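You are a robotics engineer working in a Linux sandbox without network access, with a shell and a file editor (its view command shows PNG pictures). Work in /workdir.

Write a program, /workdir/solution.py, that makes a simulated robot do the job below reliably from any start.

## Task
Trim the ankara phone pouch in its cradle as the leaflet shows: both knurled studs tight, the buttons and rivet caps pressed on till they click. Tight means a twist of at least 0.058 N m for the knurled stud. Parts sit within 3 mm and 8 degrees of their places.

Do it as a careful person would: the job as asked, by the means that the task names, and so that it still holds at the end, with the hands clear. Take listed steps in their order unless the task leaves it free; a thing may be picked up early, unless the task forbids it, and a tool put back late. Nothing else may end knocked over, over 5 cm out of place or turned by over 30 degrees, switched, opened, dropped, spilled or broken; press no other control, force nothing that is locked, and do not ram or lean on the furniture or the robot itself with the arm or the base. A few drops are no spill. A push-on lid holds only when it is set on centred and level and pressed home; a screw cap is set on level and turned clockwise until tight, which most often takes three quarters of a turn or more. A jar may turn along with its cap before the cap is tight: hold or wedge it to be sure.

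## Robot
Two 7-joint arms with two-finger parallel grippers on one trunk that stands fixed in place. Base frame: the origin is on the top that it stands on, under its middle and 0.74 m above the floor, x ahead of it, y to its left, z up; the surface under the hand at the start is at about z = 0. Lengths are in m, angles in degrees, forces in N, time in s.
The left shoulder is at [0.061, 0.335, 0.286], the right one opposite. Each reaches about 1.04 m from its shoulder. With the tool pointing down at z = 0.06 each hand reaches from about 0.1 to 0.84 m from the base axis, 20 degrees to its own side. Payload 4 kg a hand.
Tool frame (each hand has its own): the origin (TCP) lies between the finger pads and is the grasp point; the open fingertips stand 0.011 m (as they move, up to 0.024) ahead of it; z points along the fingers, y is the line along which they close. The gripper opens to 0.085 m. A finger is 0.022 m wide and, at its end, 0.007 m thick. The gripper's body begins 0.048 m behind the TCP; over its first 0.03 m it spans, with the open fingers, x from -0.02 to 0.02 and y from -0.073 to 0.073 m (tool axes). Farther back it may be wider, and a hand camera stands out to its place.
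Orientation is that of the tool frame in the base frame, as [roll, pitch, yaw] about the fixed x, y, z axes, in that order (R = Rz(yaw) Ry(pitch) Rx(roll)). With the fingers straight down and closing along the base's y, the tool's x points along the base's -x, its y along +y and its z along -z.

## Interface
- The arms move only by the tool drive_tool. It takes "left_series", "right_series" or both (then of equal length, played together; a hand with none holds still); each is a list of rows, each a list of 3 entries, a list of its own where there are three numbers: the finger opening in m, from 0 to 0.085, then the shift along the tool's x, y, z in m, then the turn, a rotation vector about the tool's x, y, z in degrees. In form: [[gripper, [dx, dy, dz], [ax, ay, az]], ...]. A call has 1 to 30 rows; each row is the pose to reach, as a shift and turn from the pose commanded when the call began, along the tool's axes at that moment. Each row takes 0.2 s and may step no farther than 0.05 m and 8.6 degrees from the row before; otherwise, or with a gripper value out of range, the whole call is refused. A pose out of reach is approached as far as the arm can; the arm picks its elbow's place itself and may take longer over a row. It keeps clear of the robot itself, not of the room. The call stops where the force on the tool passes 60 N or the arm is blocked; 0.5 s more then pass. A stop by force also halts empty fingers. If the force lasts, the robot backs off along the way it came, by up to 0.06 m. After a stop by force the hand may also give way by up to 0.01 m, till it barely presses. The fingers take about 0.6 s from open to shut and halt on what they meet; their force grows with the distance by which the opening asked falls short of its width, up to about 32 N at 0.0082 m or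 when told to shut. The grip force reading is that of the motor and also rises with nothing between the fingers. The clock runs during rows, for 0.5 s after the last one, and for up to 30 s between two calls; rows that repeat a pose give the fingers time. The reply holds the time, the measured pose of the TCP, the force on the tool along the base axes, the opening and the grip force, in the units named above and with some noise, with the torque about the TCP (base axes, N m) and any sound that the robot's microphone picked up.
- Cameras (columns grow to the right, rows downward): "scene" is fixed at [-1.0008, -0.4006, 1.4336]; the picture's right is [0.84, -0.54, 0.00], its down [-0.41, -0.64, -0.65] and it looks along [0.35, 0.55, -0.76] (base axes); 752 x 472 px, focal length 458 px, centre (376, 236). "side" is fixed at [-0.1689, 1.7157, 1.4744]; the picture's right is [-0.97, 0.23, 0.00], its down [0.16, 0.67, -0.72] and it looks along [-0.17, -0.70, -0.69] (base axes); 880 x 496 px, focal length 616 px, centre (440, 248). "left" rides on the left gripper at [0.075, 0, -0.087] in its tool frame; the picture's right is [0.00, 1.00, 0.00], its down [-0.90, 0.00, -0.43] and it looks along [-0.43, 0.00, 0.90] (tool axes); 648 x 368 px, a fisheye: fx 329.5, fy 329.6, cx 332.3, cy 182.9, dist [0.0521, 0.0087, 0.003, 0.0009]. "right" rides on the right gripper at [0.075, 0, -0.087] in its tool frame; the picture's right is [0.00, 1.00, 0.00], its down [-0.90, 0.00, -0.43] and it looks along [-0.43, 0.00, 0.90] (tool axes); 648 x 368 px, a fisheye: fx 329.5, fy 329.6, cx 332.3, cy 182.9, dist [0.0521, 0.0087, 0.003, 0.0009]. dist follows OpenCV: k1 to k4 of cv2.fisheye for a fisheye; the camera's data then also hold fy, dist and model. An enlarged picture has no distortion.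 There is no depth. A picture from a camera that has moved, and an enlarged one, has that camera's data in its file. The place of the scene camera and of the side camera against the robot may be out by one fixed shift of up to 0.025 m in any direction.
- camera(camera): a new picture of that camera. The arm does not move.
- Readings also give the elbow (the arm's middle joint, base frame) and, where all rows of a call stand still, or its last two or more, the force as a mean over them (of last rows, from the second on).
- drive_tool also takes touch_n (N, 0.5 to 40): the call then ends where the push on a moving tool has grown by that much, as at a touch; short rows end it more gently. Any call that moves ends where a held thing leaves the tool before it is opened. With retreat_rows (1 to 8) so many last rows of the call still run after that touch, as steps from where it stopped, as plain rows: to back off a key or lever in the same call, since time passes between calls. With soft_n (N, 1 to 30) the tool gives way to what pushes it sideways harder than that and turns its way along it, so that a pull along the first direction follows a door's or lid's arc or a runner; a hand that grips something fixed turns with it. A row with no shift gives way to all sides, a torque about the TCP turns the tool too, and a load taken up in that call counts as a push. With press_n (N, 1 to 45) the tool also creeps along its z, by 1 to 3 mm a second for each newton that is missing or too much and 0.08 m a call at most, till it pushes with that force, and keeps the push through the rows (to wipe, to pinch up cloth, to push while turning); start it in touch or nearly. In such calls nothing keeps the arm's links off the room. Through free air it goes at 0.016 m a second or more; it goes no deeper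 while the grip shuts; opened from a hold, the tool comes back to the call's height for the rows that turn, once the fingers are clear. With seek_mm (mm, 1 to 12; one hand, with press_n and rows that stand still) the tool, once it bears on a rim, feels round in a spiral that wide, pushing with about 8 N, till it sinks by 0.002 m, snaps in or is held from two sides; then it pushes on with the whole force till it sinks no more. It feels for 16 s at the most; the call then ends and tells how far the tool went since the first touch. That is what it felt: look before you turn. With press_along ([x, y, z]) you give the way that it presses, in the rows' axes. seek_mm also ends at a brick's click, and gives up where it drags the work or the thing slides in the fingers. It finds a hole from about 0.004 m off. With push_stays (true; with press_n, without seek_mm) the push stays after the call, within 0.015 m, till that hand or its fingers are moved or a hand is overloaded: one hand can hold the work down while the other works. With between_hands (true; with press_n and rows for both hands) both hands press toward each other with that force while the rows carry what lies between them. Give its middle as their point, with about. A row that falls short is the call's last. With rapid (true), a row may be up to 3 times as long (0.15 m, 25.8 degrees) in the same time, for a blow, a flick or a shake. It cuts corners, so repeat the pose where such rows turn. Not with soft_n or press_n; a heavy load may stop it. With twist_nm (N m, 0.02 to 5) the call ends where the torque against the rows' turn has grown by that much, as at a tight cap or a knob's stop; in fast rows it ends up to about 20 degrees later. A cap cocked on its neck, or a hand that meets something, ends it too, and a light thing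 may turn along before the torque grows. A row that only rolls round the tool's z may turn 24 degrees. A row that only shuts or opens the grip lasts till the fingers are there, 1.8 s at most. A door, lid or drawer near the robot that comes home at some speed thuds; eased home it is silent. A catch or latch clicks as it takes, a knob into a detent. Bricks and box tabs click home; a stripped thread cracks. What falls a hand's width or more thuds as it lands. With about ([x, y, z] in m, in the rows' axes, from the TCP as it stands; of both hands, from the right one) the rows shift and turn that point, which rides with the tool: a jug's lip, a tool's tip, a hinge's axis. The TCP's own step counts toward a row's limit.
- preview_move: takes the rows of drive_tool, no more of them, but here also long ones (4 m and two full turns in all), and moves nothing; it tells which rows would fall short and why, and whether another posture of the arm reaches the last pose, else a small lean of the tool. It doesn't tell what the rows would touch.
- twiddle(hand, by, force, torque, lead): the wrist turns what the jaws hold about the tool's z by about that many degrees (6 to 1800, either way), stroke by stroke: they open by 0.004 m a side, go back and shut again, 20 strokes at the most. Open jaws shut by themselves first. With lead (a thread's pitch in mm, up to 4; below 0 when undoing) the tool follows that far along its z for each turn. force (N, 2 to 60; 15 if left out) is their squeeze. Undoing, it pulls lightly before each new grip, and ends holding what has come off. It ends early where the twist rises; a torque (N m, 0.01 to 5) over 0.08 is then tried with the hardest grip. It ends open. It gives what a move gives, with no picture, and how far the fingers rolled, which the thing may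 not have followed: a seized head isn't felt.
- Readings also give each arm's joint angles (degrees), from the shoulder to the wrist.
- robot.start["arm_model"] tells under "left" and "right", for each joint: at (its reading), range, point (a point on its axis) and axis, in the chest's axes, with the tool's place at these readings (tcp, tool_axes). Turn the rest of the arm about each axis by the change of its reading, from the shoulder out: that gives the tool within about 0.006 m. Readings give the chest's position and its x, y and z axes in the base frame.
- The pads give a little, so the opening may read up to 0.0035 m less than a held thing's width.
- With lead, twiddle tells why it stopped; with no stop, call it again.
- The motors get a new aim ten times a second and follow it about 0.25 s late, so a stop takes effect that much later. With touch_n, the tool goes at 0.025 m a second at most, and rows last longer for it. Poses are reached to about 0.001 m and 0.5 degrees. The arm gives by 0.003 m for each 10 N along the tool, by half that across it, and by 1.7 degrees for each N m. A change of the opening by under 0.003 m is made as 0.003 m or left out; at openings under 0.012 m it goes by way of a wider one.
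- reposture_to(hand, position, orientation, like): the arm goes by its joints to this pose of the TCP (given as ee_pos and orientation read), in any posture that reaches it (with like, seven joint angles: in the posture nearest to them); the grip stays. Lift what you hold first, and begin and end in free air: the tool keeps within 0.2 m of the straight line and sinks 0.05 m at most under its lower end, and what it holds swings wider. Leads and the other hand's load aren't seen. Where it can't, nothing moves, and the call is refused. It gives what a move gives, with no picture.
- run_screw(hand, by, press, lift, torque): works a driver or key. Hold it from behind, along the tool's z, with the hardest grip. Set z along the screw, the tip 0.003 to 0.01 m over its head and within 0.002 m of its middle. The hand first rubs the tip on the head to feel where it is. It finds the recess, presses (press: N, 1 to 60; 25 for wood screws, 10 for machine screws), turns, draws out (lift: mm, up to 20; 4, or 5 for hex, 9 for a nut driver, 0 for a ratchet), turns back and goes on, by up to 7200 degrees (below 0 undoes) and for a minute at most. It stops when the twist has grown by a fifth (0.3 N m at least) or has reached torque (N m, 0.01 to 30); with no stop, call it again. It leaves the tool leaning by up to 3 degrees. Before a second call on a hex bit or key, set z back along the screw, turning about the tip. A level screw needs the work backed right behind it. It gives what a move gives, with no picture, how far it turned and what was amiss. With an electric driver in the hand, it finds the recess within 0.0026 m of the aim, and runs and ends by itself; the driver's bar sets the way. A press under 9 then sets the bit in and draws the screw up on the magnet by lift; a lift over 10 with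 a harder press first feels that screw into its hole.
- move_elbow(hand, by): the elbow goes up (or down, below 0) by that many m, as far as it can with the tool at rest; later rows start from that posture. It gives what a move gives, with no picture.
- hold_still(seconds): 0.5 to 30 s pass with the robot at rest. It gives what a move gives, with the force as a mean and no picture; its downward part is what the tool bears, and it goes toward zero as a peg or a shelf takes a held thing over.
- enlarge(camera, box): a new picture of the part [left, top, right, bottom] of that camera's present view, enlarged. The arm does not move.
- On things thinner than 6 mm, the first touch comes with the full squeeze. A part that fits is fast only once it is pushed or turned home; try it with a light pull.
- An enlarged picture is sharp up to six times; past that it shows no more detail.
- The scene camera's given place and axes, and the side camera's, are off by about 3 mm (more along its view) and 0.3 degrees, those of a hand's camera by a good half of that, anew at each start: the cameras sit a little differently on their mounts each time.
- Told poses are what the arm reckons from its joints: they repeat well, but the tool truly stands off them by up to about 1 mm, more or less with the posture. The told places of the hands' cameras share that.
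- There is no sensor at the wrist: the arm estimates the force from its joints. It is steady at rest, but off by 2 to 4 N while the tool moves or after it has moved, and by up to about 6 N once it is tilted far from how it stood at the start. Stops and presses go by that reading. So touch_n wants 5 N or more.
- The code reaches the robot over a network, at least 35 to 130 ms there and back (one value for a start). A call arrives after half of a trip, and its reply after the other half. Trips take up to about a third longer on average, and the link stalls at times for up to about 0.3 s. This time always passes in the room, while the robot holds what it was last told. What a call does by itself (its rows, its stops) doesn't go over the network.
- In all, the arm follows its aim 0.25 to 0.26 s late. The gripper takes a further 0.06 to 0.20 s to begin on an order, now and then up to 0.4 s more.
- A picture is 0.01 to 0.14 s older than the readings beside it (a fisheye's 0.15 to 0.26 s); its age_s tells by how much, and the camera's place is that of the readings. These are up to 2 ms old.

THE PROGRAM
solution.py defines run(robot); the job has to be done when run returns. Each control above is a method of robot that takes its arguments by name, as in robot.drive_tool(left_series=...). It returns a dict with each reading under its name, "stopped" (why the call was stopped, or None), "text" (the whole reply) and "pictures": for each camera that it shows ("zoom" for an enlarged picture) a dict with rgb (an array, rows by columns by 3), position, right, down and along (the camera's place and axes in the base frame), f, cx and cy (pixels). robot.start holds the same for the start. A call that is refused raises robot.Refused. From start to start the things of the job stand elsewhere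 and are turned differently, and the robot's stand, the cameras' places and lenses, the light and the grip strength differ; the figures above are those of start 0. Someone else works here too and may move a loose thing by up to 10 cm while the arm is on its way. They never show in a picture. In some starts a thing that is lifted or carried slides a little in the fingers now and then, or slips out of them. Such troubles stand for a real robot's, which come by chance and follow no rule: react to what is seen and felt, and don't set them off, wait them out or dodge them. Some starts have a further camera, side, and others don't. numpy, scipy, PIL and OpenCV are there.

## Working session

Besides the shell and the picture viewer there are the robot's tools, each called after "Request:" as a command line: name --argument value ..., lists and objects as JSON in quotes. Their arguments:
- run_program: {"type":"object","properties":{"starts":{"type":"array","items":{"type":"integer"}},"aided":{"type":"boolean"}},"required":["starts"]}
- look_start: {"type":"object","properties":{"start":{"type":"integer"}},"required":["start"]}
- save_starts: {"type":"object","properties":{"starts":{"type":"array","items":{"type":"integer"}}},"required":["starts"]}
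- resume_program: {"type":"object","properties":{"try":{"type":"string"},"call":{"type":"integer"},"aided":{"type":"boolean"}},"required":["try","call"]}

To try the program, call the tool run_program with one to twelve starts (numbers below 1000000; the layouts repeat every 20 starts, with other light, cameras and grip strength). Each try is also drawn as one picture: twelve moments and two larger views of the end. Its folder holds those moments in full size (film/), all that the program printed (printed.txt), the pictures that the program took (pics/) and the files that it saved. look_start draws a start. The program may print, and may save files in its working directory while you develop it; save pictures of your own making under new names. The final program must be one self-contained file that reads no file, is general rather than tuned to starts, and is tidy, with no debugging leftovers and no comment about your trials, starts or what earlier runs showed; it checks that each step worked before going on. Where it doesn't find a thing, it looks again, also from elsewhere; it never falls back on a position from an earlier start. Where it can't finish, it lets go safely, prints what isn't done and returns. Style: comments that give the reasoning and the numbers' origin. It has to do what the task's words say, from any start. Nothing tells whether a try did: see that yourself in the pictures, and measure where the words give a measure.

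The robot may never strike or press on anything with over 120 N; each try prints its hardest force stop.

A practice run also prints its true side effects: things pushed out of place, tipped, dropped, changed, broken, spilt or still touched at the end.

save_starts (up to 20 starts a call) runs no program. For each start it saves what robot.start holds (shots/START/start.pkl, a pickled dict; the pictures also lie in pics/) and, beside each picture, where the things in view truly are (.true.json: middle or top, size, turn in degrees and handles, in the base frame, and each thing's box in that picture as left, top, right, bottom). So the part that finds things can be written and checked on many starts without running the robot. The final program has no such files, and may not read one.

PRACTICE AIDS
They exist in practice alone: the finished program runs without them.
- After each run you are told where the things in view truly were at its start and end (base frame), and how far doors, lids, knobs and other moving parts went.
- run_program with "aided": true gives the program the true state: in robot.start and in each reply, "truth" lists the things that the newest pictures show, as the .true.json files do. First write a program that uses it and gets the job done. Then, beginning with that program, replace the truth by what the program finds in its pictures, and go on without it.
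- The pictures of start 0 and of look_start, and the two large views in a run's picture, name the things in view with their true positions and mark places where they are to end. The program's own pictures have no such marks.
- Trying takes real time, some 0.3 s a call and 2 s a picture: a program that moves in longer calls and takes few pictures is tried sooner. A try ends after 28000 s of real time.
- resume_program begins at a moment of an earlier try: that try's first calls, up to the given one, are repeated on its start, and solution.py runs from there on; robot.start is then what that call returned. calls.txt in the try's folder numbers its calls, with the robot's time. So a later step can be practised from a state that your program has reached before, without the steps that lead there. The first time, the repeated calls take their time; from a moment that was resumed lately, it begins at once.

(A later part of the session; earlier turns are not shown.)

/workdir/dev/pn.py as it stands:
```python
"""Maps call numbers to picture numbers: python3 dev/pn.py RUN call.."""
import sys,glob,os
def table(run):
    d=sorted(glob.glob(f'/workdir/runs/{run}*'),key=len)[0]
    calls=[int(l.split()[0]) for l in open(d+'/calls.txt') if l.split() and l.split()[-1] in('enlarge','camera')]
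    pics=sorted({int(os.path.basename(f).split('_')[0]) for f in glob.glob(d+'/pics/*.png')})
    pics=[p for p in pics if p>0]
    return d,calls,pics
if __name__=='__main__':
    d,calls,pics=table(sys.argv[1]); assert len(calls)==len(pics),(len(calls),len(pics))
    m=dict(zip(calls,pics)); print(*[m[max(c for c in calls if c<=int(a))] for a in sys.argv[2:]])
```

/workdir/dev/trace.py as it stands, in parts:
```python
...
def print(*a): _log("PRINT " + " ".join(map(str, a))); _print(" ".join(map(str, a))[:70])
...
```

View /workdir/runs/030_start103/film.png

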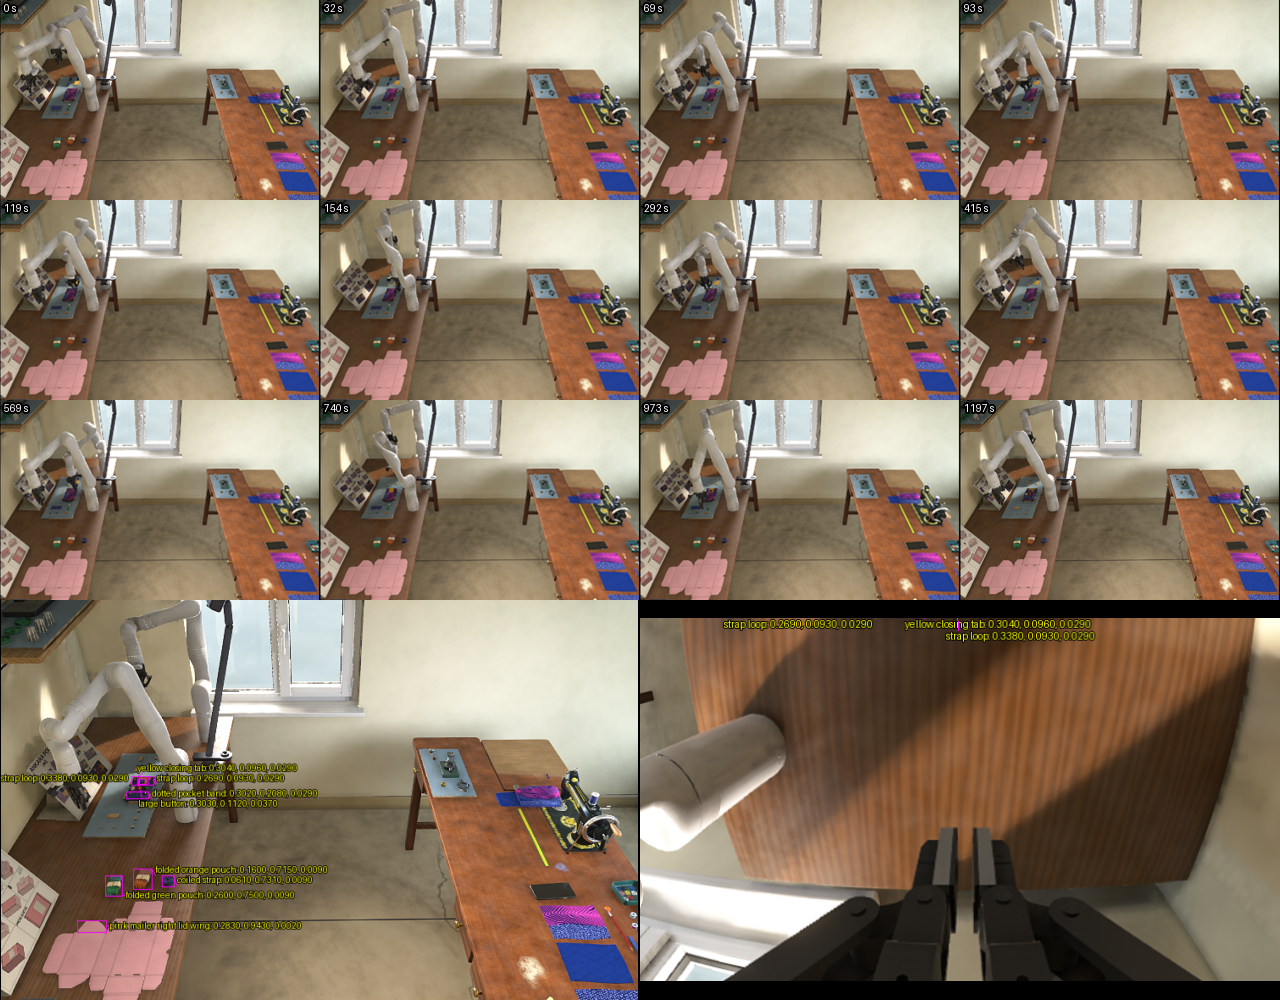

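```bash
cd /workdir && for s in 103 105 109; do echo "== $s"; cat runs/030_start$s/printed.txt; grep -a " camera" runs/030_start$s/calls.txt | awk '{printf "%s(%s) ",$1,$2}'; echo; done; ls runs/030_start103/pics | head -4; cat dev/sheet.py; cat dev/rp.py | head -30; awk '$1>=365 && $1<=500 && ($4=="enlarge"||$4=="twiddle"){printf "%s ",$1}' runs/030_start103/calls.txt
```

```text
== 103
Mishap: the white button does not feel to be on its pin
The pouch is trimmed.
4(6.7) 9(8.8) 14(11.9) 20(19.9) 25(21.9) 391(828.6) 396(830.8) 401(834.5) 406(836.7) 412(844.6) 417(846.6) 
== 105
Mishap: the knurled stud is no longer where it was
The pouch is trimmed.
4(6.7) 9(9.3) 14(12.4) 19(15.1) 25(23.5) 30(25.9) 125(183.6) 130(186.2) 135(189.8) 140(192.4) 146(200.8) 151(203.2) 
== 109
Mishap: the rivet cap is not on its pin
The pouch is trimmed.
4(6.6) 9(9.0) 14(11.8) 19(14.3) 25(22.7) 30(25.0) 572(1111.6) 577(1114.0) 582(1117.1) 587(1119.5) 593(1127.8) 598(1130.0) 
000_left.json
000_left.png
000_right.json
000_right.png
import sys; sys.path.insert(0,'/workdir/dev')
from rp import *
from PIL import ImageDraw
def sheet(items,cols,size):
    W=Image.new('RGB',(size*cols,size*((len(items)+cols-1)//cols)))
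    for k,(run,c) in enumerate(items):
        im=Image.fromarray(Run(run).view(c).rgb).rotate(180); im.thumbnail((size,size),Image.LANCZOS)
        ImageDraw.Draw(im).text((4,4),f'{run} {c}',fill=(255,255,0)); W.paste(im,(k%cols*size,k//cols*size))
    W.save('/workdir/view/a.png')
if __name__=='__main__':
    sheet([(a.split(':')[0],int(a.split(':')[1])) for a in sys.argv[3:]],int(sys.argv[1]),int(sys.argv[2]))
"""Views from a run's saved pictures."""
import sys,glob,json,os,pickle;sys.path.insert(0,'/workdir/dev')
import numpy as np, cv2, ds
from sol import *
from PIL import Image
_s=pickle.load(open('/workdir/shots/0/start.pkl','rb'))
def _told(p): return Pose(np.array(p['position'],float),np.array([p[n] for n in ('right','down','along')],float).T)
KN={'strap loop':STRAP,'tab':TAB,'band':BAND,'stud':STUD,'large':LARGE,'white':WHITE,'orange cov':ORANGE,'green cov':GREEN,'rivet':CAP}
def pic(run,n):
    f=[f for f in glob.glob(f'/workdir/runs/{run}/pics/{n:03d}_*.png') if 'scene' not in f and 'side' not in f][0]
    p=json.load(open(f[:-4]+'.json'));p['rgb']=np.array(Image.open(f).convert('RGB'));return p
def numbers(run): return sorted({int(os.path.basename(f)[:3]) for f in glob.glob(f'/workdir/runs/{run}/pics/*.png')})
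def view(run,n,mount=None):
    p=pic(run,n)
    rel=Pose(np.array([0.075,0,-0.087]),np.array([[0,1,0],[-0.902,0,-0.431],[-0.431,0,0.902]]).T)
    tool=_told(p)@rel.inverse()
    return View(p,tool,mount or Pose(np.zeros(3)))
def truth0(k):
    T={}
    for f in glob.glob(f'/workdir/shots/{k%20}/pics/*.true.json'):
        d=json.load(open(f))
        for t in (d if isinstance(d,list) else d['things']): T[(t['name'],tuple(t['centre']))]=t
    return list(T.values())
class Run:
    """Exact views of a traced run, by call number."""
    def __init__(s,name):
        import pn
        s.dir,calls,pics=pn.table(name); s.name=os.path.basename(s.dir); s.pic=dict(zip(calls[-len(pics):],pics)); s.rec={}
        f=open(s.dir+'/views.pkl','rb')
        while True:
367 368 380 381 392 393 397 398 402 403 407 408 413 414 418 419 423 424 428 430 431 434 451 453 457 463 466 467 480 481 492 494 497 
```

```bash
cd /workdir && cat > dev/sheet2.py <<'EOF'
import sys; sys.path.insert(0,'/workdir/dev')
import pn, rp
from PIL import Image, ImageDraw
cols,size=int(sys.argv[1]),int(sys.argv[2]); items=[]
for a in sys.argv[3:]:
    run,lo,hi=a.split(':'); d,calls,pics=pn.table(run); m=dict(zip(calls[-len(pics):],pics))
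    items+=[(run,c,m[c]) for c in sorted(m) if int(lo)<=c<=int(hi)]
W=Image.new('RGB',(size*cols,size*((len(items)+cols-1)//cols)))
for k,(run,c,n) in enumerate(items):
    im=Image.fromarray(rp.pic(run,n)['rgb']).rotate(180); im.thumbnail((size,size),Image.LANCZOS)
    ImageDraw.Draw(im).text((4,4),f'{run[-3:]} {c}',fill=(255,255,0)); W.paste(im,(k%cols*size,k//cols*size))
W.save('/workdir/view/a.png'); print([c for _,c,_ in items])
EOF
python3 dev/sheet2.py 6 250 030_start103:348:385 030_start103:420:470
```

```text
[349, 351, 355, 364, 367, 368, 380, 381, 423, 424, 428, 430, 431, 434, 451, 453, 457, 463, 466, 467]
```

View /workdir/view/a.png

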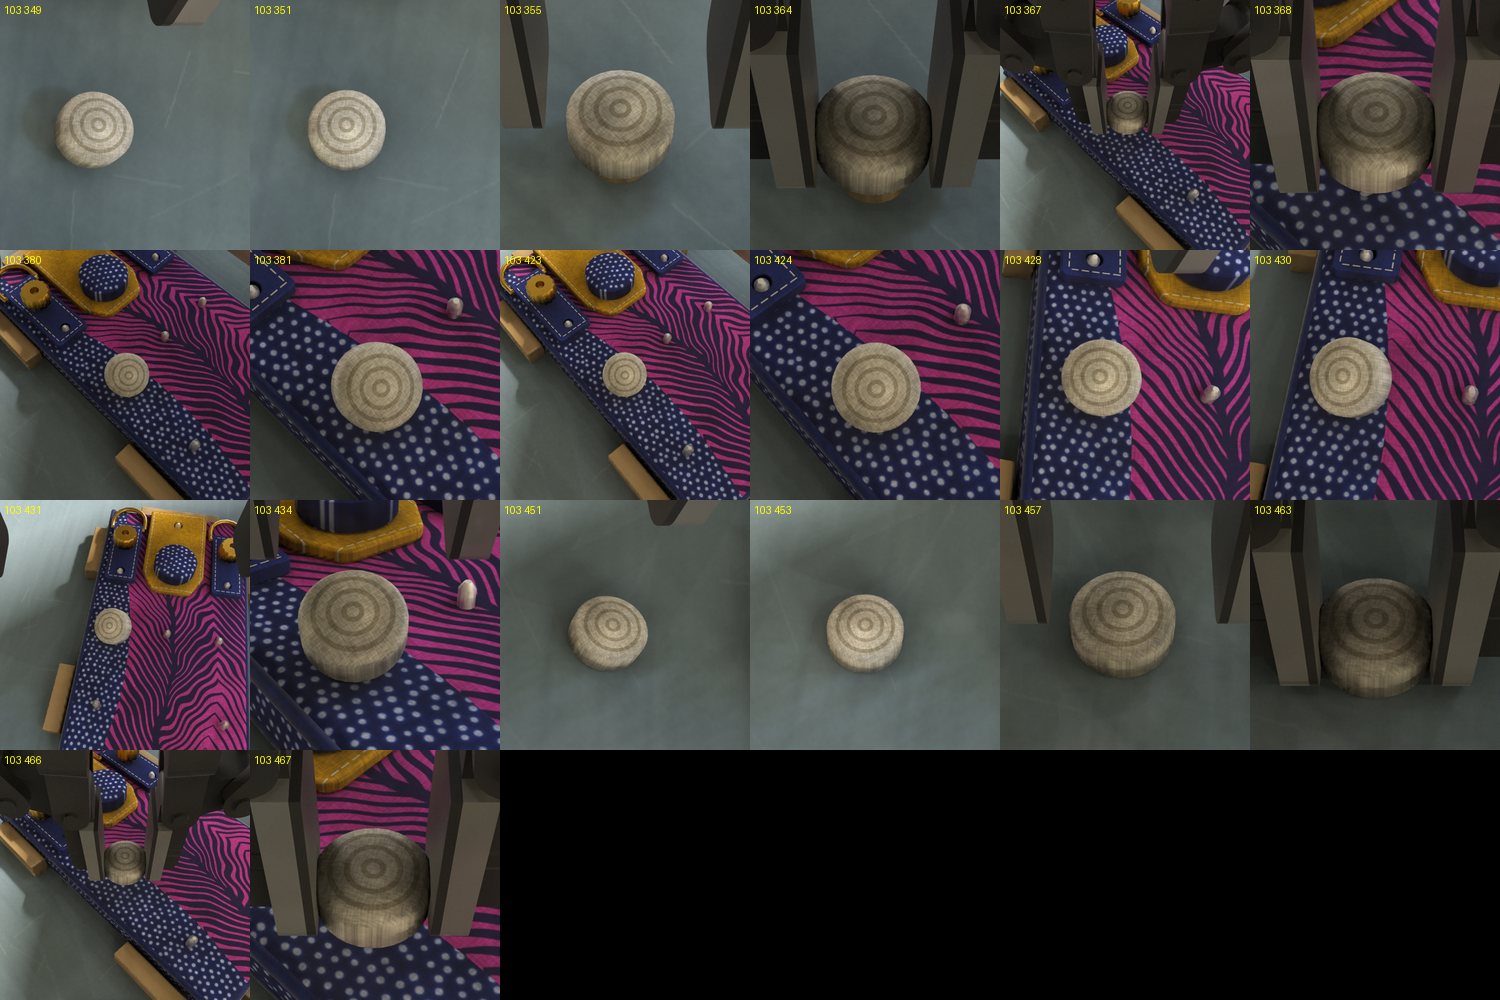

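```bash
cd /workdir && sed -n '369,390p' runs/030_start103/calls.txt | tr '\n' ';'; echo; sed -n '478,490p' runs/030_start103/calls.txt | tr '\n' ';'; echo; python3 dev/sheet2.py 6 250 030_start109:545:571 030_start109:600:617 030_start105:108:122; grep -ah "feel_top" runs/02[34]_*/trace.txt | grep -av knurled | sed 's/.*-> //' | awk '{print $1}' | sort -n | awk '{a[NR]=$1} END{print NR, a[1],a[2],a[3],a[int(NR/2)],a[NR-2],a[NR-1],a[NR]}'
```

```text
369 801.7 s drive_tool;370 802.5 s drive_tool;371 803.2 s drive_tool;372 804.0 s drive_tool;373 804.7 s drive_tool;374 806.7 s drive_tool;375 807.9 s drive_tool;376 809.5 s drive_tool;377 810.8 s drive_tool;378 810.8 s preview_move;379 812.4 s drive_tool;380 812.5 s enlarge;381 813.0 s enlarge;382 814.8 s drive_tool;383 816.0 s drive_tool;384 816.7 s drive_tool;385 818.5 s drive_tool;386 820.0 s drive_tool;387 821.3 s drive_tool;388 824.8 s drive_tool;389 824.8 s preview_move;390 828.6 s drive_tool;
478 946.6 s preview_move;479 948.4 s drive_tool;480 948.4 s enlarge;481 948.9 s enlarge;482 950.6 s drive_tool;483 951.7 s drive_tool;484 952.5 s drive_tool;485 955.2 s drive_tool;486 957.2 s drive_tool;487 958.1 s drive_tool;488 959.5 s drive_tool;489 963.0 s drive_tool;490 963.1 s preview_move;
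[545, 553, 556, 567, 568, 600, 604, 605, 109, 110, 113, 115, 119]
84 0.3661 0.3668 0.3829 0.9316 1.61 1.667 1.681
```

View /workdir/view/a.png

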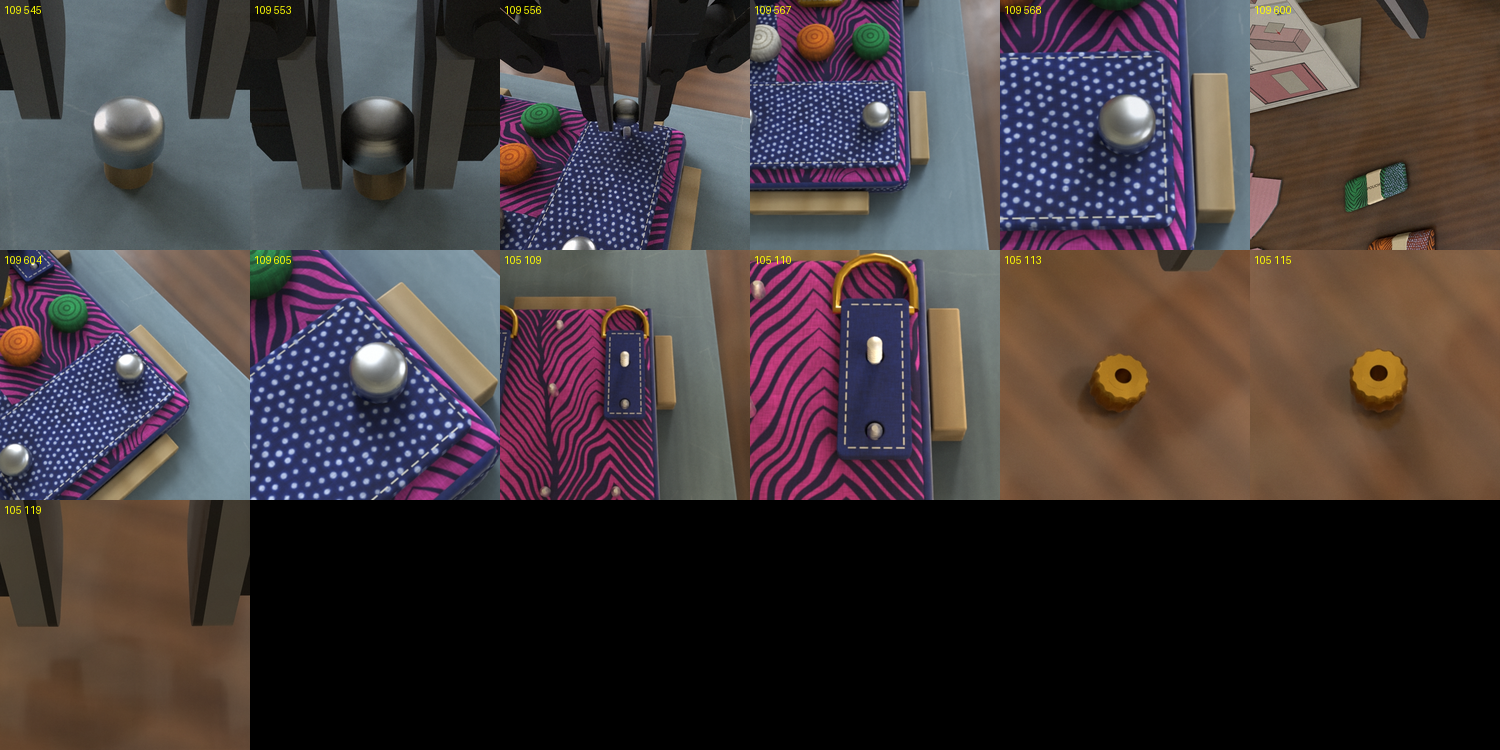

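```bash
cd /workdir && cat > solution.py <<'EOF'
def show(tag, r):
    print(tag, r.get("stopped"), r["right_ee_pos"], r["right_wrist_force"], r.get("heard"))
def run(robot):
    show("at touch", robot.start)
    r = robot.camera(camera="right")
    print([(t["name"], t.get("centre"), {k: v for k, v in t.items() if "tilt" in k}) for t in r.get("truth", []) if "white" in t["name"]])
    show("still", robot.hold_still(seconds=1))
    for _ in range(2):
        show("again", robot.drive_tool(right_series=[[0.0, [0, 0, 0.0012 * k], [0, 0, 0]] for k in range(1, 7)], touch_n=6))
EOF
```

```text
(no output)
```

Request:
resume_program --try "runs/030_start103" --call 385 --aided true

```text
start 103: the program ran to its end; ended at 823 s after 4 calls; force stops 0; side effects: trim white is still touched; picture: runs/031_start103/film.png
truly, at the start (base frame, m): dotted pocket band middle [0.377, 0.34, 0.019], turned -90.0 degrees; yellow closing tab middle [0.287, -0.041, 0.019], turned -90.0 degrees; strap loop middle [0.362, -0.024, 0.019], turned -90.0 degrees; strap loop middle [0.362, -0.119, 0.019], turned -90.0 degrees; knurled stud middle [0.227, 0.093, 0.015], turned 78.0 degrees; knurled stud middle [0.47, -0.208, 0.006], turned -110.0 degrees; rivet cap middle [0.407, 0.415, 0.021], turned -90.0 degrees; rivet cap middle [0.352, 0.415, 0.021], turned -90.0 degrees; large button middle [0.287, -0.115, 0.023], turned -90.0 degrees; green covered button middle [0.272, 0.36, 0.022], turned -90.0 degrees; orange covered button middle [0.272, 0.415, 0.022], turned -90.0 degrees; white covered button middle [0.272, 0.305, 0.022], turned -90.0 degrees; stiffened phone pouch middle [0.302, 0.15, 0.025], turned -90.0 degrees; pouch work board middle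 [0.342, 0.15, 0.01], turned -90.0 degrees; pouch leaflet middle [0.602, 0.141, 0.133], turned -94.0 degrees; folded green pouch middle [0.26, 0.75, 0.009], turned -86.0 degrees
truly, at the end (base frame, m): dotted pocket band middle [0.377, 0.34, 0.019], turned -90.0 degrees; yellow closing tab middle [0.303, 0.096, 0.029], turned -89.0 degrees; strap loop middle [0.338, 0.093, 0.029], turned -89.0 degrees; strap loop middle [0.268, 0.092, 0.029], turned -89.0 degrees; knurled stud middle [0.338, 0.097, 0.037], turned 51.0 degrees; knurled stud middle [0.268, 0.096, 0.037], turned -128.0 degrees; rivet cap middle [0.407, 0.415, 0.021], turned -90.0 degrees; rivet cap middle [0.352, 0.415, 0.021], turned -90.0 degrees; large button middle [0.303, 0.112, 0.037], turned -89.0 degrees; green covered button middle [0.272, 0.36, 0.022], turned -90.0 degrees; orange covered button middle [0.272, 0.415, 0.022], turned -90.0 degrees; white covered button middle [0.335, 0.163, 0.036], turned -88.0 degrees; stiffened phone pouch middle [0.302, 0.15, 0.025], turned -89.0 degrees; pouch work board middle [0.342, 0.15, 0.01], turned -90.0 degrees; pouch leaflet middle [0.602, 0.141, 0.133], turned -94.0 degrees; folded green pouch middle [0.26, 0.75, 0.009], turned -86.0 degrees
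truly, parts that move: pink mailer right lid wing turns from 90 (shut) to 0 (open) degrees: 0 at the start, 0 to 0 on the way, 0 at the end
at touch stopped in row 6 (right hand): the force on the tool changed by as much as was asked; the commanded pose now lies on the row's line, as far along as the tool got [0.332, 0.159, 0.0673] [0.0, 0.0, 1.1] None
[('white covered button', [0.334, 0.163, 0.036], {'tilt': 30})]
still None [0.3319, 0.1591, 0.0674] [-0.2, 0.0, 0.9] None
again stopped in row 5 (right hand): the force on the tool changed by as much as was asked; the commanded pose now lies on the row's line, as far along as the tool got [0.332, 0.1592, 0.0673] [-0.2, 0.2, 1.2] None
again stopped in row 5 (right hand): the force on the tool changed by as much as was asked; the commanded pose now lies on the row's line, as far along as the tool got [0.3321, 0.1593, 0.0673] [-0.1, 0.4, 1.3] None
```

```bash
cd /workdir && cp dev/solution_v13.py solution.py && md5sum solution.py
```

```text
7748610fffb79e6f2e3b408825384505  solution.py
```

```bash
cd /workdir && md5sum solution.py dev/solution_v13.py
```

```text
7748610fffb79e6f2e3b408825384505  solution.py
7748610fffb79e6f2e3b408825384505  dev/solution_v13.py
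```

Request:
run_program --starts '[110,111,112,113,114,115,116,117,118,119]'

```text
start 110: the program ran to its end; ended at 1346 s after 780 calls; force stops 0; side effects: none; picture: runs/032_start110/film.png
truly, at the start (base frame, m): dotted pocket band middle [0.377, 0.34, 0.019], turned -90.0 degrees; yellow closing tab middle [0.287, -0.041, 0.019], turned -90.0 degrees; strap loop middle [0.362, -0.024, 0.019], turned -90.0 degrees; strap loop middle [0.362, -0.119, 0.019], turned -90.0 degrees; knurled stud middle [0.4, -0.14, 0.015], turned -103.0 degrees; knurled stud middle [0.241, -0.138, 0.015], turned -63.0 degrees; rivet cap middle [0.407, 0.415, 0.021], turned -90.0 degrees; rivet cap middle [0.352, 0.415, 0.021], turned -90.0 degrees; large button middle [0.287, -0.115, 0.023], turned -90.0 degrees; green covered button middle [0.272, 0.36, 0.022], turned -90.0 degrees; orange covered button middle [0.272, 0.415, 0.022], turned -90.0 degrees; white covered button middle [0.272, 0.305, 0.022], turned -90.0 degrees; stiffened phone pouch middle [0.302, 0.15, 0.025], turned -90.0 degrees; pouch work board middle [0.342, 0.15, 0.01], turned -90.0 degrees; pouch leaflet middle [0.6, 0.2, 0.133], turned -88.0 degrees; folded green pouch middle [0.26, 0.75, 0.009], turned -86.0 degrees
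truly, at the end (base frame, m): dotted pocket band middle [0.303, 0.208, 0.029], turned -89.0 degrees; yellow closing tab middle [0.304, 0.095, 0.029], turned -90.0 degrees; strap loop middle [0.339, 0.093, 0.029], turned -90.0 degrees; strap loop middle [0.27, 0.093, 0.029], turned -88.0 degrees; knurled stud middle [0.269, 0.097, 0.037], turned -156.0 degrees; knurled stud middle [0.339, 0.097, 0.037], turned -76.0 degrees; rivet cap middle [0.269, 0.208, 0.035], turned -87.0 degrees; rivet cap middle [0.337, 0.208, 0.035], turned -92.0 degrees; large button middle [0.304, 0.112, 0.037], turned -92.0 degrees; green covered button middle [0.273, 0.159, 0.032], turned -90.0 degrees; orange covered button middle [0.304, 0.159, 0.032], turned -90.0 degrees; white covered button middle [0.335, 0.159, 0.032], turned -89.0 degrees; folded green pouch middle [0.26, 0.75, 0.009], turned -86.0 degrees; folded orange pouch middle [0.16, 0.715, 0.009], turned -96.0 degrees; coiled strap middle [0.06, 0.731, 0.009], turned 90.0 degrees; pink mailer right lid wing middle [0.283, 0.943, 0.002], turned to 0.0 degrees (shut 90.0, open 0.0)
truly, parts that move: pink mailer right lid wing turns from 90 (shut) to 0 (open) degrees: 0 at the start, 0 to 0 on the way, 0 at the end
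Mishap: the right arm stopped: stopped in row 4 (right hand): the held thing left the tool; the commanded pose is now the measured one
Mishap: the left arm stopped: stopped in row 6 (left hand): the held thing left the tool; the commanded pose is now the measured one
Mishap: the left arm stopped: stopped in row 8 (left hand): the held thing left the tool; the commanded pose is now the measured one
The pouch is trimmed.

start 111: the program ran to its end; ended at 1589 s after 946 calls; force stops 0; side effects: none; picture: runs/032_start111/film.png
truly, at the start (base frame, m): dotted pocket band middle [0.327, 0.34, 0.019], turned -90.0 degrees; yellow closing tab middle [0.237, -0.041, 0.019], turned -90.0 degrees; strap loop middle [0.312, -0.024, 0.019], turned -90.0 degrees; strap loop middle [0.312, -0.119, 0.019], turned -90.0 degrees; knurled stud middle [0.445, 0.025, 0.006], turned -28.0 degrees; knurled stud middle [0.11, -0.017, 0.006], turned -147.0 degrees; rivet cap middle [0.357, 0.415, 0.021], turned -90.0 degrees; rivet cap middle [0.302, 0.415, 0.021], turned -90.0 degrees; large button middle [0.237, -0.115, 0.023], turned -90.0 degrees; green covered button middle [0.222, 0.36, 0.022], turned -90.0 degrees; orange covered button middle [0.222, 0.415, 0.022], turned -90.0 degrees; white covered button middle [0.222, 0.305, 0.022], turned -90.0 degrees; pouch leaflet middle [0.565, 0.15, 0.133], turned -90.0 degrees; stiffened phone pouch middle [0.252, 0.15, 0.025], turned -90.0 degrees; pouch work board middle [0.292, 0.15, 0.01], turned -90.0 degrees
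truly, at the end (base frame, m): dotted pocket band middle [0.339, -0.191, 0.029], turned -88.0 degrees; yellow closing tab middle [0.344, -0.303, 0.029], turned -88.0 degrees; strap loop middle [0.379, -0.304, 0.029], turned -87.0 degrees; strap loop middle [0.308, -0.307, 0.029], turned -89.0 degrees; knurled stud middle [0.309, -0.303, 0.037], turned -113.0 degrees; knurled stud middle [0.379, -0.3, 0.037], turned -160.0 degrees; rivet cap middle [0.379, -0.13, 0.013], turned 2.0 degrees; rivet cap middle [0.373, -0.189, 0.035], turned -92.0 degrees; large button middle [0.343, -0.287, 0.037], turned -90.0 degrees; green covered button middle [0.31, -0.241, 0.032], turned -88.0 degrees; orange covered button middle [0.341, -0.24, 0.032], turned -62.0 degrees; white covered button middle [0.372, -0.239, 0.032], turned -88.0 degrees; stiffened phone pouch middle [0.341, -0.249, 0.025], turned -88.0 degrees; pouch work board middle [0.38, -0.247, 0.01], turned -88.0 degrees; folded green pouch middle [0.21, 0.75, 0.009], turned -86.0 degrees; folded orange pouch middle [0.11, 0.715, 0.009], turned -96.0 degrees
Mishap: the left arm stopped: stopped in row 11 (left hand): the held thing left the tool; the commanded pose is now the measured one
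Mishap: no loose rivet cap is to be seen
Mishap: no loose rivet cap is to be seen
Mishap: the pouch's print is not recognised
Mishap: the right arm stopped: stopped in row 12 (right hand): the held thing left the tool; the commanded pose is now the measured one
Mishap: no loose rivet cap is to be seen
Mishap: the pouch's print is not recognised
Mishap: the right arm stopped: stopped in row 8 (right hand): the held thing left the tool; the commanded pose is now the measured one
Giving up: the step keeps failing
Not done: rivet cap

start 112: the program ran to its end; ended at 1077 s after 575 calls; force stops 0; side effects: none; picture: runs/032_start112/film.png
truly, at the start (base frame, m): dotted pocket band middle [0.377, 0.34, 0.019], turned -90.0 degrees; yellow closing tab middle [0.287, -0.041, 0.019], turned -90.0 degrees; strap loop middle [0.362, -0.024, 0.019], turned -90.0 degrees; strap loop middle [0.362, -0.119, 0.019], turned -90.0 degrees; knurled stud middle [0.491, 0.213, 0.006], turned -5.0 degrees; knurled stud middle [0.164, -0.097, 0.006], turned -80.0 degrees; rivet cap middle [0.407, 0.415, 0.021], turned -90.0 degrees; rivet cap middle [0.352, 0.415, 0.021], turned -90.0 degrees; large button middle [0.287, -0.115, 0.023], turned -90.0 degrees; green covered button middle [0.272, 0.36, 0.022], turned -90.0 degrees; orange covered button middle [0.272, 0.415, 0.022], turned -90.0 degrees; white covered button middle [0.272, 0.305, 0.022], turned -90.0 degrees; stiffened phone pouch middle [0.302, 0.15, 0.025], turned -90.0 degrees; pouch work board middle [0.342, 0.15, 0.01], turned -90.0 degrees; pouch leaflet middle [0.615, 0.16, 0.133], turned -91.0 degrees; folded green pouch middle [0.26, 0.75, 0.009], turned -86.0 degrees
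truly, at the end (base frame, m): dotted pocket band middle [0.302, 0.208, 0.029], turned -89.0 degrees; yellow closing tab middle [0.303, 0.096, 0.029], turned -90.0 degrees; strap loop middle [0.339, 0.095, 0.029], turned -89.0 degrees; strap loop middle [0.268, 0.094, 0.029], turned -90.0 degrees; knurled stud middle [0.338, 0.098, 0.037], turned -104.0 degrees; knurled stud middle [0.268, 0.097, 0.037], turned -98.0 degrees; rivet cap middle [0.268, 0.208, 0.035], turned -88.0 degrees; rivet cap middle [0.336, 0.209, 0.035], turned -90.0 degrees; large button middle [0.303, 0.113, 0.037], turned -88.0 degrees; green covered button middle [0.271, 0.159, 0.032], turned -89.0 degrees; orange covered button middle [0.302, 0.16, 0.032], turned -90.0 degrees; white covered button middle [0.333, 0.16, 0.032], turned -90.0 degrees; folded green pouch middle [0.26, 0.75, 0.009], turned -86.0 degrees; folded orange pouch middle [0.16, 0.715, 0.009], turned -96.0 degrees; coiled strap middle [0.06, 0.731, 0.009], turned 90.0 degrees; pink mailer right lid wing middle [0.283, 0.943, 0.002], turned to 0.0 degrees (shut 90.0, open 0.0)
truly, parts that move: pink mailer right lid wing turns from 90 (shut) to 0 (open) degrees: 0 at the start, 0 to 0 on the way, 0 at the end
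The pouch is trimmed.

start 113: the program ran to its end; ended at 1024 s after 569 calls; force stops 0; side effects: none; picture: runs/032_start113/film.png
truly, at the start (base frame, m): dotted pocket band middle [0.377, 0.34, 0.019], turned -90.0 degrees; yellow closing tab middle [0.287, -0.041, 0.019], turned -90.0 degrees; strap loop middle [0.362, -0.024, 0.019], turned -90.0 degrees; strap loop middle [0.362, -0.119, 0.019], turned -90.0 degrees; knurled stud middle [0.406, -0.158, 0.015], turned 53.0 degrees; knurled stud middle [0.229, -0.075, 0.015], turned 32.0 degrees; rivet cap middle [0.407, 0.415, 0.021], turned -90.0 degrees; rivet cap middle [0.352, 0.415, 0.021], turned -90.0 degrees; large button middle [0.287, -0.115, 0.023], turned -90.0 degrees; green covered button middle [0.272, 0.36, 0.022], turned -90.0 degrees; orange covered button middle [0.272, 0.415, 0.022], turned -90.0 degrees; white covered button middle [0.272, 0.305, 0.022], turned -90.0 degrees; stiffened phone pouch middle [0.302, 0.15, 0.025], turned -90.0 degrees; pouch work board middle [0.342, 0.15, 0.01], turned -90.0 degrees; pouch leaflet middle [0.61, 0.122, 0.133], turned -84.0 degrees
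truly, at the end (base frame, m): dotted pocket band middle [0.303, 0.209, 0.029], turned -89.0 degrees; yellow closing tab middle [0.304, 0.096, 0.029], turned -89.0 degrees; strap loop middle [0.339, 0.094, 0.029], turned -89.0 degrees; strap loop middle [0.269, 0.093, 0.029], turned -88.0 degrees; knurled stud middle [0.269, 0.097, 0.037], turned 34.0 degrees; knurled stud middle [0.339, 0.098, 0.037], turned 17.0 degrees; rivet cap middle [0.269, 0.208, 0.035], turned -87.0 degrees; rivet cap middle [0.336, 0.209, 0.035], turned -89.0 degrees; large button middle [0.303, 0.113, 0.037], turned -90.0 degrees; green covered button middle [0.272, 0.16, 0.032], turned -89.0 degrees; orange covered button middle [0.303, 0.16, 0.032], turned -90.0 degrees; white covered button middle [0.334, 0.16, 0.032], turned -89.0 degrees; folded green pouch middle [0.26, 0.75, 0.009], turned -86.0 degrees; folded orange pouch middle [0.16, 0.715, 0.009], turned -96.0 degrees; coiled strap middle [0.061, 0.731, 0.009], turned 90.0 degrees; pink mailer right lid wing middle [0.283, 0.943, 0.002], turned to 0.0 degrees (shut 90.0, open 0.0)
truly, parts that move: pink mailer right lid wing turns from 90 (shut) to 0 (open) degrees: 0 at the start, 0 to 0 on the way, 0 at the end
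The pouch is trimmed.

start 114: the program ran to its end; ended at 1171 s after 700 calls; force stops 0; side effects: none; picture: runs/032_start114/film.png
truly, at the start (base frame, m): dotted pocket band middle [0.377, 0.39, 0.019], turned -90.0 degrees; yellow closing tab middle [0.287, 0.009, 0.019], turned -90.0 degrees; strap loop middle [0.362, 0.026, 0.019], turned -90.0 degrees; strap loop middle [0.362, -0.069, 0.019], turned -90.0 degrees; knurled stud middle [0.214, 0.247, 0.015], turned -151.0 degrees; knurled stud middle [0.249, -0.097, 0.015], turned -35.0 degrees; rivet cap middle [0.407, 0.465, 0.021], turned -90.0 degrees; rivet cap middle [0.352, 0.465, 0.021], turned -90.0 degrees; large button middle [0.287, -0.065, 0.023], turned -90.0 degrees; green covered button middle [0.272, 0.41, 0.022], turned -90.0 degrees; orange covered button middle [0.272, 0.465, 0.022], turned -90.0 degrees; white covered button middle [0.272, 0.355, 0.022], turned -90.0 degrees; stiffened phone pouch middle [0.302, 0.2, 0.025], turned -90.0 degrees; pouch work board middle [0.342, 0.2, 0.01], turned -90.0 degrees; folded green pouch middle [0.26, 0.8, 0.009], turned -86.0 degrees; pouch leaflet middle [0.609, 0.281, 0.133], turned -87.0 degrees
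truly, at the end (base frame, m): dotted pocket band middle [0.377, 0.39, 0.019], turned -90.0 degrees; yellow closing tab middle [0.301, 0.146, 0.029], turned -90.0 degrees; strap loop middle [0.336, 0.144, 0.029], turned -90.0 degrees; strap loop middle [0.267, 0.142, 0.029], turned -89.0 degrees; knurled stud middle [0.337, 0.147, 0.037], turned -175.0 degrees; knurled stud middle [0.267, 0.147, 0.037], turned -44.0 degrees; rivet cap middle [0.407, 0.465, 0.021], turned -90.0 degrees; rivet cap middle [0.352, 0.465, 0.021], turned -90.0 degrees; large button middle [0.307, 0.009, 0.022], turned -87.0 degrees; green covered button middle [0.272, 0.41, 0.022], turned -90.0 degrees; orange covered button middle [0.272, 0.465, 0.022], turned -90.0 degrees; white covered button middle [0.272, 0.355, 0.022], turned -90.0 degrees; folded green pouch middle [0.26, 0.8, 0.009], turned -86.0 degrees; folded orange pouch middle [0.16, 0.765, 0.009], turned -96.0 degrees; coiled strap middle [0.06, 0.781, 0.009], turned 90.0 degrees
Mishap: the left arm stopped: stopped in row 8 (left hand): the held thing left the tool; the commanded pose is now the measured one
Mishap: no loose large button is to be seen
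Mishap: no loose large button is to be seen
Mishap: no loose large button is to be seen
Mishap: no loose large button is to be seen
Mishap: no loose large button is to be seen
Mishap: no loose large button is to be seen
Mishap: no loose large button is to be seen
Giving up: the step keeps failing
Not done: large button, white button, orange button, green button, pocket band, rivet cap, rivet cap

start 115: the program ran to its end; ended at 1137 s after 618 calls; force stops 0; side effects: none; picture: runs/032_start115/film.png
truly, at the start (base frame, m): dotted pocket band middle [0.377, 0.39, 0.019], turned -90.0 degrees; yellow closing tab middle [0.287, 0.009, 0.019], turned -90.0 degrees; strap loop middle [0.362, 0.026, 0.019], turned -90.0 degrees; strap loop middle [0.362, -0.069, 0.019], turned -90.0 degrees; knurled stud middle [0.186, -0.045, 0.006], turned -70.0 degrees; knurled stud middle [0.425, 0.105, 0.015], turned -157.0 degrees; rivet cap middle [0.407, 0.465, 0.021], turned -90.0 degrees; rivet cap middle [0.352, 0.465, 0.021], turned -90.0 degrees; large button middle [0.287, -0.065, 0.023], turned -90.0 degrees; green covered button middle [0.272, 0.41, 0.022], turned -90.0 degrees; orange covered button middle [0.272, 0.465, 0.022], turned -90.0 degrees; white covered button middle [0.272, 0.355, 0.022], turned -90.0 degrees; stiffened phone pouch middle [0.302, 0.2, 0.025], turned -90.0 degrees; folded green pouch middle [0.26, 0.8, 0.009], turned -86.0 degrees; pouch work board middle [0.342, 0.2, 0.01], turned -90.0 degrees; pouch leaflet middle [0.61, 0.234, 0.133], turned -86.0 degrees
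truly, at the end (base frame, m): dotted pocket band middle [0.302, 0.26, 0.029], turned -90.0 degrees; yellow closing tab middle [0.303, 0.147, 0.029], turned -89.0 degrees; strap loop middle [0.338, 0.144, 0.029], turned -90.0 degrees; strap loop middle [0.268, 0.145, 0.029], turned -90.0 degrees; knurled stud middle [0.268, 0.148, 0.037], turned -173.0 degrees; knurled stud middle [0.338, 0.148, 0.037], turned -174.0 degrees; rivet cap middle [0.269, 0.259, 0.035], turned -90.0 degrees; rivet cap middle [0.337, 0.259, 0.035], turned -90.0 degrees; large button middle [0.303, 0.163, 0.037], turned -90.0 degrees; green covered button middle [0.272, 0.21, 0.032], turned -90.0 degrees; orange covered button middle [0.303, 0.21, 0.032], turned -90.0 degrees; white covered button middle [0.334, 0.21, 0.032], turned -90.0 degrees; folded green pouch middle [0.26, 0.8, 0.009], turned -86.0 degrees; folded orange pouch middle [0.16, 0.765, 0.009], turned -96.0 degrees; coiled strap middle [0.061, 0.781, 0.009], turned 90.0 degrees
The pouch is trimmed.

start 116: the program ran to its end; ended at 1082 s after 619 calls; force stops 0; side effects: none; picture: runs/032_start116/film.png
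truly, at the start (base frame, m): dotted pocket band middle [0.377, 0.34, 0.019], turned -90.0 degrees; yellow closing tab middle [0.287, -0.041, 0.019], turned -90.0 degrees; strap loop middle [0.362, -0.024, 0.019], turned -90.0 degrees; strap loop middle [0.362, -0.119, 0.019], turned -90.0 degrees; knurled stud middle [0.25, -0.148, 0.015], turned -41.0 degrees; knurled stud middle [0.437, -0.034, 0.015], turned -41.0 degrees; rivet cap middle [0.407, 0.415, 0.021], turned -90.0 degrees; rivet cap middle [0.352, 0.415, 0.021], turned -90.0 degrees; large button middle [0.287, -0.115, 0.023], turned -90.0 degrees; green covered button middle [0.272, 0.36, 0.022], turned -90.0 degrees; orange covered button middle [0.272, 0.415, 0.022], turned -90.0 degrees; white covered button middle [0.272, 0.305, 0.022], turned -90.0 degrees; stiffened phone pouch middle [0.302, 0.15, 0.025], turned -90.0 degrees; pouch leaflet middle [0.609, 0.077, 0.133], turned -89.0 degrees; pouch work board middle [0.342, 0.15, 0.01], turned -90.0 degrees
truly, at the end (base frame, m): dotted pocket band middle [0.302, 0.21, 0.029], turned -89.0 degrees; yellow closing tab middle [0.303, 0.097, 0.029], turned -89.0 degrees; strap loop middle [0.338, 0.095, 0.029], turned -89.0 degrees; strap loop middle [0.268, 0.094, 0.029], turned -89.0 degrees; knurled stud middle [0.268, 0.098, 0.037], turned -43.0 degrees; knurled stud middle [0.338, 0.099, 0.037], turned -54.0 degrees; rivet cap middle [0.268, 0.209, 0.035], turned -88.0 degrees; rivet cap middle [0.336, 0.21, 0.035], turned -90.0 degrees; large button middle [0.303, 0.113, 0.037], turned -89.0 degrees; green covered button middle [0.272, 0.16, 0.032], turned -89.0 degrees; orange covered button middle [0.303, 0.16, 0.032], turned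 -90.0 degrees; white covered button middle [0.334, 0.161, 0.032], turned -89.0 degrees; folded green pouch middle [0.26, 0.75, 0.009], turned -86.0 degrees; folded orange pouch middle [0.16, 0.715, 0.009], turned -96.0 degrees; coiled strap middle [0.06, 0.731, 0.009], turned 90.0 degrees; pink mailer right lid wing middle [0.283, 0.943, 0.002], turned to 0.0 degrees (shut 90.0, open 0.0)
truly, parts that move: pink mailer right lid wing turns from 90 (shut) to 0 (open) degrees: 0 at the start, 0 to 0 on the way, 0 at the end
Mishap: the right arm stopped: stopped in row 4 (right hand): the held thing left the tool; the commanded pose is now the measured one
The pouch is trimmed.

start 117: the program ran to its end; ended at 1135 s after 647 calls; force stops 0; side effects: none; picture: runs/032_start117/film.png
truly, at the start (base frame, m): dotted pocket band middle [0.377, 0.39, 0.019], turned -90.0 degrees; yellow closing tab middle [0.287, 0.009, 0.019], turned -90.0 degrees; strap loop middle [0.362, 0.026, 0.019], turned -90.0 degrees; strap loop middle [0.362, -0.069, 0.019], turned -90.0 degrees; knurled stud middle [0.421, 0.102, 0.015], turned 44.0 degrees; knurled stud middle [0.494, 0.134, 0.006], turned 81.0 degrees; rivet cap middle [0.407, 0.465, 0.021], turned -90.0 degrees; rivet cap middle [0.352, 0.465, 0.021], turned -90.0 degrees; large button middle [0.287, -0.065, 0.023], turned -90.0 degrees; green covered button middle [0.272, 0.41, 0.022], turned -90.0 degrees; orange covered button middle [0.272, 0.465, 0.022], turned -90.0 degrees; white covered button middle [0.272, 0.355, 0.022], turned -90.0 degrees; stiffened phone pouch middle [0.302, 0.2, 0.025], turned -90.0 degrees; pouch work board middle [0.342, 0.2, 0.01], turned -90.0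 degrees; pouch leaflet middle [0.615, 0.2, 0.133], turned -90.0 degrees; folded green pouch middle [0.26, 0.8, 0.009], turned -86.0 degrees
truly, at the end (base frame, m): dotted pocket band middle [0.302, 0.258, 0.029], turned -90.0 degrees; yellow closing tab middle [0.301, 0.146, 0.029], turned -91.0 degrees; strap loop middle [0.337, 0.143, 0.029], turned -90.0 degrees; strap loop middle [0.267, 0.144, 0.029], turned -90.0 degrees; knurled stud middle [0.336, 0.147, 0.037], turned 20.0 degrees; knurled stud middle [0.266, 0.148, 0.037], turned 11.0 degrees; rivet cap middle [0.268, 0.259, 0.035], turned -90.0 degrees; rivet cap middle [0.336, 0.258, 0.035], turned -91.0 degrees; large button middle [0.301, 0.163, 0.037], turned -91.0 degrees; green covered button middle [0.27, 0.21, 0.032], turned -91.0 degrees; orange covered button middle [0.301, 0.21, 0.032], turned -91.0 degrees; white covered button middle [0.332, 0.209, 0.032], turned -88.0 degrees; folded green pouch middle [0.26, 0.8, 0.009], turned -86.0 degrees; folded orange pouch middle [0.16, 0.765, 0.009], turned -96.0 degrees; coiled strap middle [0.06, 0.781, 0.009], turned 90.0 degrees
Mishap: the rivet cap is not in the fingers
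The pouch is trimmed.

start 118: the program ran to its end; ended at 1071 s after 581 calls; force stops 0; side effects: none; picture: runs/032_start118/film.png
truly, at the start (base frame, m): dotted pocket band middle [0.377, 0.34, 0.019], turned -90.0 degrees; yellow closing tab middle [0.287, -0.041, 0.019], turned -90.0 degrees; strap loop middle [0.362, -0.024, 0.019], turned -90.0 degrees; strap loop middle [0.362, -0.119, 0.019], turned -90.0 degrees; knurled stud middle [0.217, -0.006, 0.015], turned -33.0 degrees; knurled stud middle [0.109, -0.002, 0.006], turned 44.0 degrees; rivet cap middle [0.407, 0.415, 0.021], turned -90.0 degrees; rivet cap middle [0.352, 0.415, 0.021], turned -90.0 degrees; large button middle [0.287, -0.115, 0.023], turned -90.0 degrees; green covered button middle [0.272, 0.36, 0.022], turned -90.0 degrees; orange covered button middle [0.272, 0.415, 0.022], turned -90.0 degrees; white covered button middle [0.272, 0.305, 0.022], turned -90.0 degrees; stiffened phone pouch middle [0.302, 0.15, 0.025], turned -90.0 degrees; pouch work board middle [0.342, 0.15, 0.01], turned -90.0 degrees; pouch leaflet middle [0.613, 0.078, 0.133], turned -87.0 degrees; folded green pouch middle [0.26, 0.75, 0.009], turned -86.0 degrees
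truly, at the end (base frame, m): dotted pocket band middle [0.304, 0.209, 0.029], turned -90.0 degrees; yellow closing tab middle [0.304, 0.097, 0.029], turned -90.0 degrees; strap loop middle [0.34, 0.093, 0.029], turned -89.0 degrees; strap loop middle [0.27, 0.093, 0.029], turned -89.0 degrees; knurled stud middle [0.339, 0.097, 0.037], turned -45.0 degrees; knurled stud middle [0.269, 0.097, 0.037], turned 21.0 degrees; rivet cap middle [0.27, 0.208, 0.035], turned -85.0 degrees; rivet cap middle [0.338, 0.208, 0.035], turned -90.0 degrees; large button middle [0.304, 0.112, 0.037], turned -90.0 degrees; green covered button middle [0.273, 0.159, 0.032], turned -89.0 degrees; orange covered button middle [0.304, 0.159, 0.032], turned -90.0 degrees; white covered button middle [0.335, 0.159, 0.032], turned -90.0 degrees; folded green pouch middle [0.26, 0.75, 0.009], turned -86.0 degrees; folded orange pouch middle [0.16, 0.715, 0.009], turned -96.0 degrees; coiled strap middle [0.061, 0.731, 0.009], turned 90.0 degrees; pink mailer right lid wing middle [0.283, 0.943, 0.002], turned to 0.0 degrees (shut 90.0, open 0.0)
truly, parts that move: pink mailer right lid wing turns from 90 (shut) to 0 (open) degrees: 0 at the start, 0 to 0 on the way, 0 at the end
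The pouch is trimmed.

start 119: the program ran to its end; ended at 1316 s after 770 calls; force stops 0; side effects: none; picture: runs/032_start119/film.png
truly, at the start (base frame, m): dotted pocket band middle [0.377, 0.34, 0.019], turned -90.0 degrees; yellow closing tab middle [0.287, -0.041, 0.019], turned -90.0 degrees; strap loop middle [0.362, -0.024, 0.019], turned -90.0 degrees; strap loop middle [0.362, -0.119, 0.019], turned -90.0 degrees; knurled stud middle [0.365, 0.281, 0.015], turned -85.0 degrees; knurled stud middle [0.224, -0.039, 0.015], turned -113.0 degrees; rivet cap middle [0.407, 0.415, 0.021], turned -90.0 degrees; rivet cap middle [0.352, 0.415, 0.021], turned -90.0 degrees; large button middle [0.287, -0.115, 0.023], turned -90.0 degrees; green covered button middle [0.272, 0.36, 0.022], turned -90.0 degrees; orange covered button middle [0.272, 0.415, 0.022], turned -90.0 degrees; white covered button middle [0.272, 0.305, 0.022], turned -90.0 degrees; stiffened phone pouch middle [0.302, 0.15, 0.025], turned -90.0 degrees; pouch leaflet middle [0.611, 0.104, 0.133], turned -96.0 degrees; pouch work board middle [0.342, 0.15, 0.01], turned -90.0 degrees; folded green pouch middle [0.26, 0.75, 0.009], turned -86.0 degrees
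truly, at the end (base frame, m): dotted pocket band middle [0.302, 0.206, 0.029], turned -90.0 degrees; yellow closing tab middle [0.303, 0.094, 0.029], turned -91.0 degrees; strap loop middle [0.338, 0.091, 0.029], turned -90.0 degrees; strap loop middle [0.268, 0.091, 0.029], turned -88.0 degrees; knurled stud middle [0.338, 0.096, 0.037], turned -97.0 degrees; knurled stud middle [0.268, 0.096, 0.037], turned -66.0 degrees; rivet cap middle [0.268, 0.207, 0.035], turned -85.0 degrees; rivet cap middle [0.336, 0.207, 0.035], turned -90.0 degrees; large button middle [0.303, 0.111, 0.037], turned -90.0 degrees; green covered button middle [0.271, 0.158, 0.032], turned -93.0 degrees; orange covered button middle [0.302, 0.158, 0.032], turned -90.0 degrees; white covered button middle [0.333, 0.158, 0.032], turned -90.0 degrees; folded green pouch middle [0.26, 0.75, 0.009], turned -86.0 degrees; folded orange pouch middle [0.16, 0.715, 0.009], turned -96.0 degrees; coiled strap middle [0.061, 0.731, 0.009], turned 90.0 degrees; pink mailer right lid wing middle [0.283, 0.943, 0.002], turned to 0.0 degrees (shut 90.0, open 0.0)
truly, parts that move: pink mailer right lid wing turns from 90 (shut) to 0 (open) degrees: 0 at the start, 0 to 0 on the way, 0 at the end
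Mishap: the right arm stopped: stopped in row 9 (right hand): the held thing left the tool; the commanded pose is now the measured one
Mishap: no loose knurled stud is to be seen
Mishap: the right arm stopped: stopped in row 4 (right hand): the held thing left the tool; the commanded pose is now the measured one
The pouch is trimmed.
```

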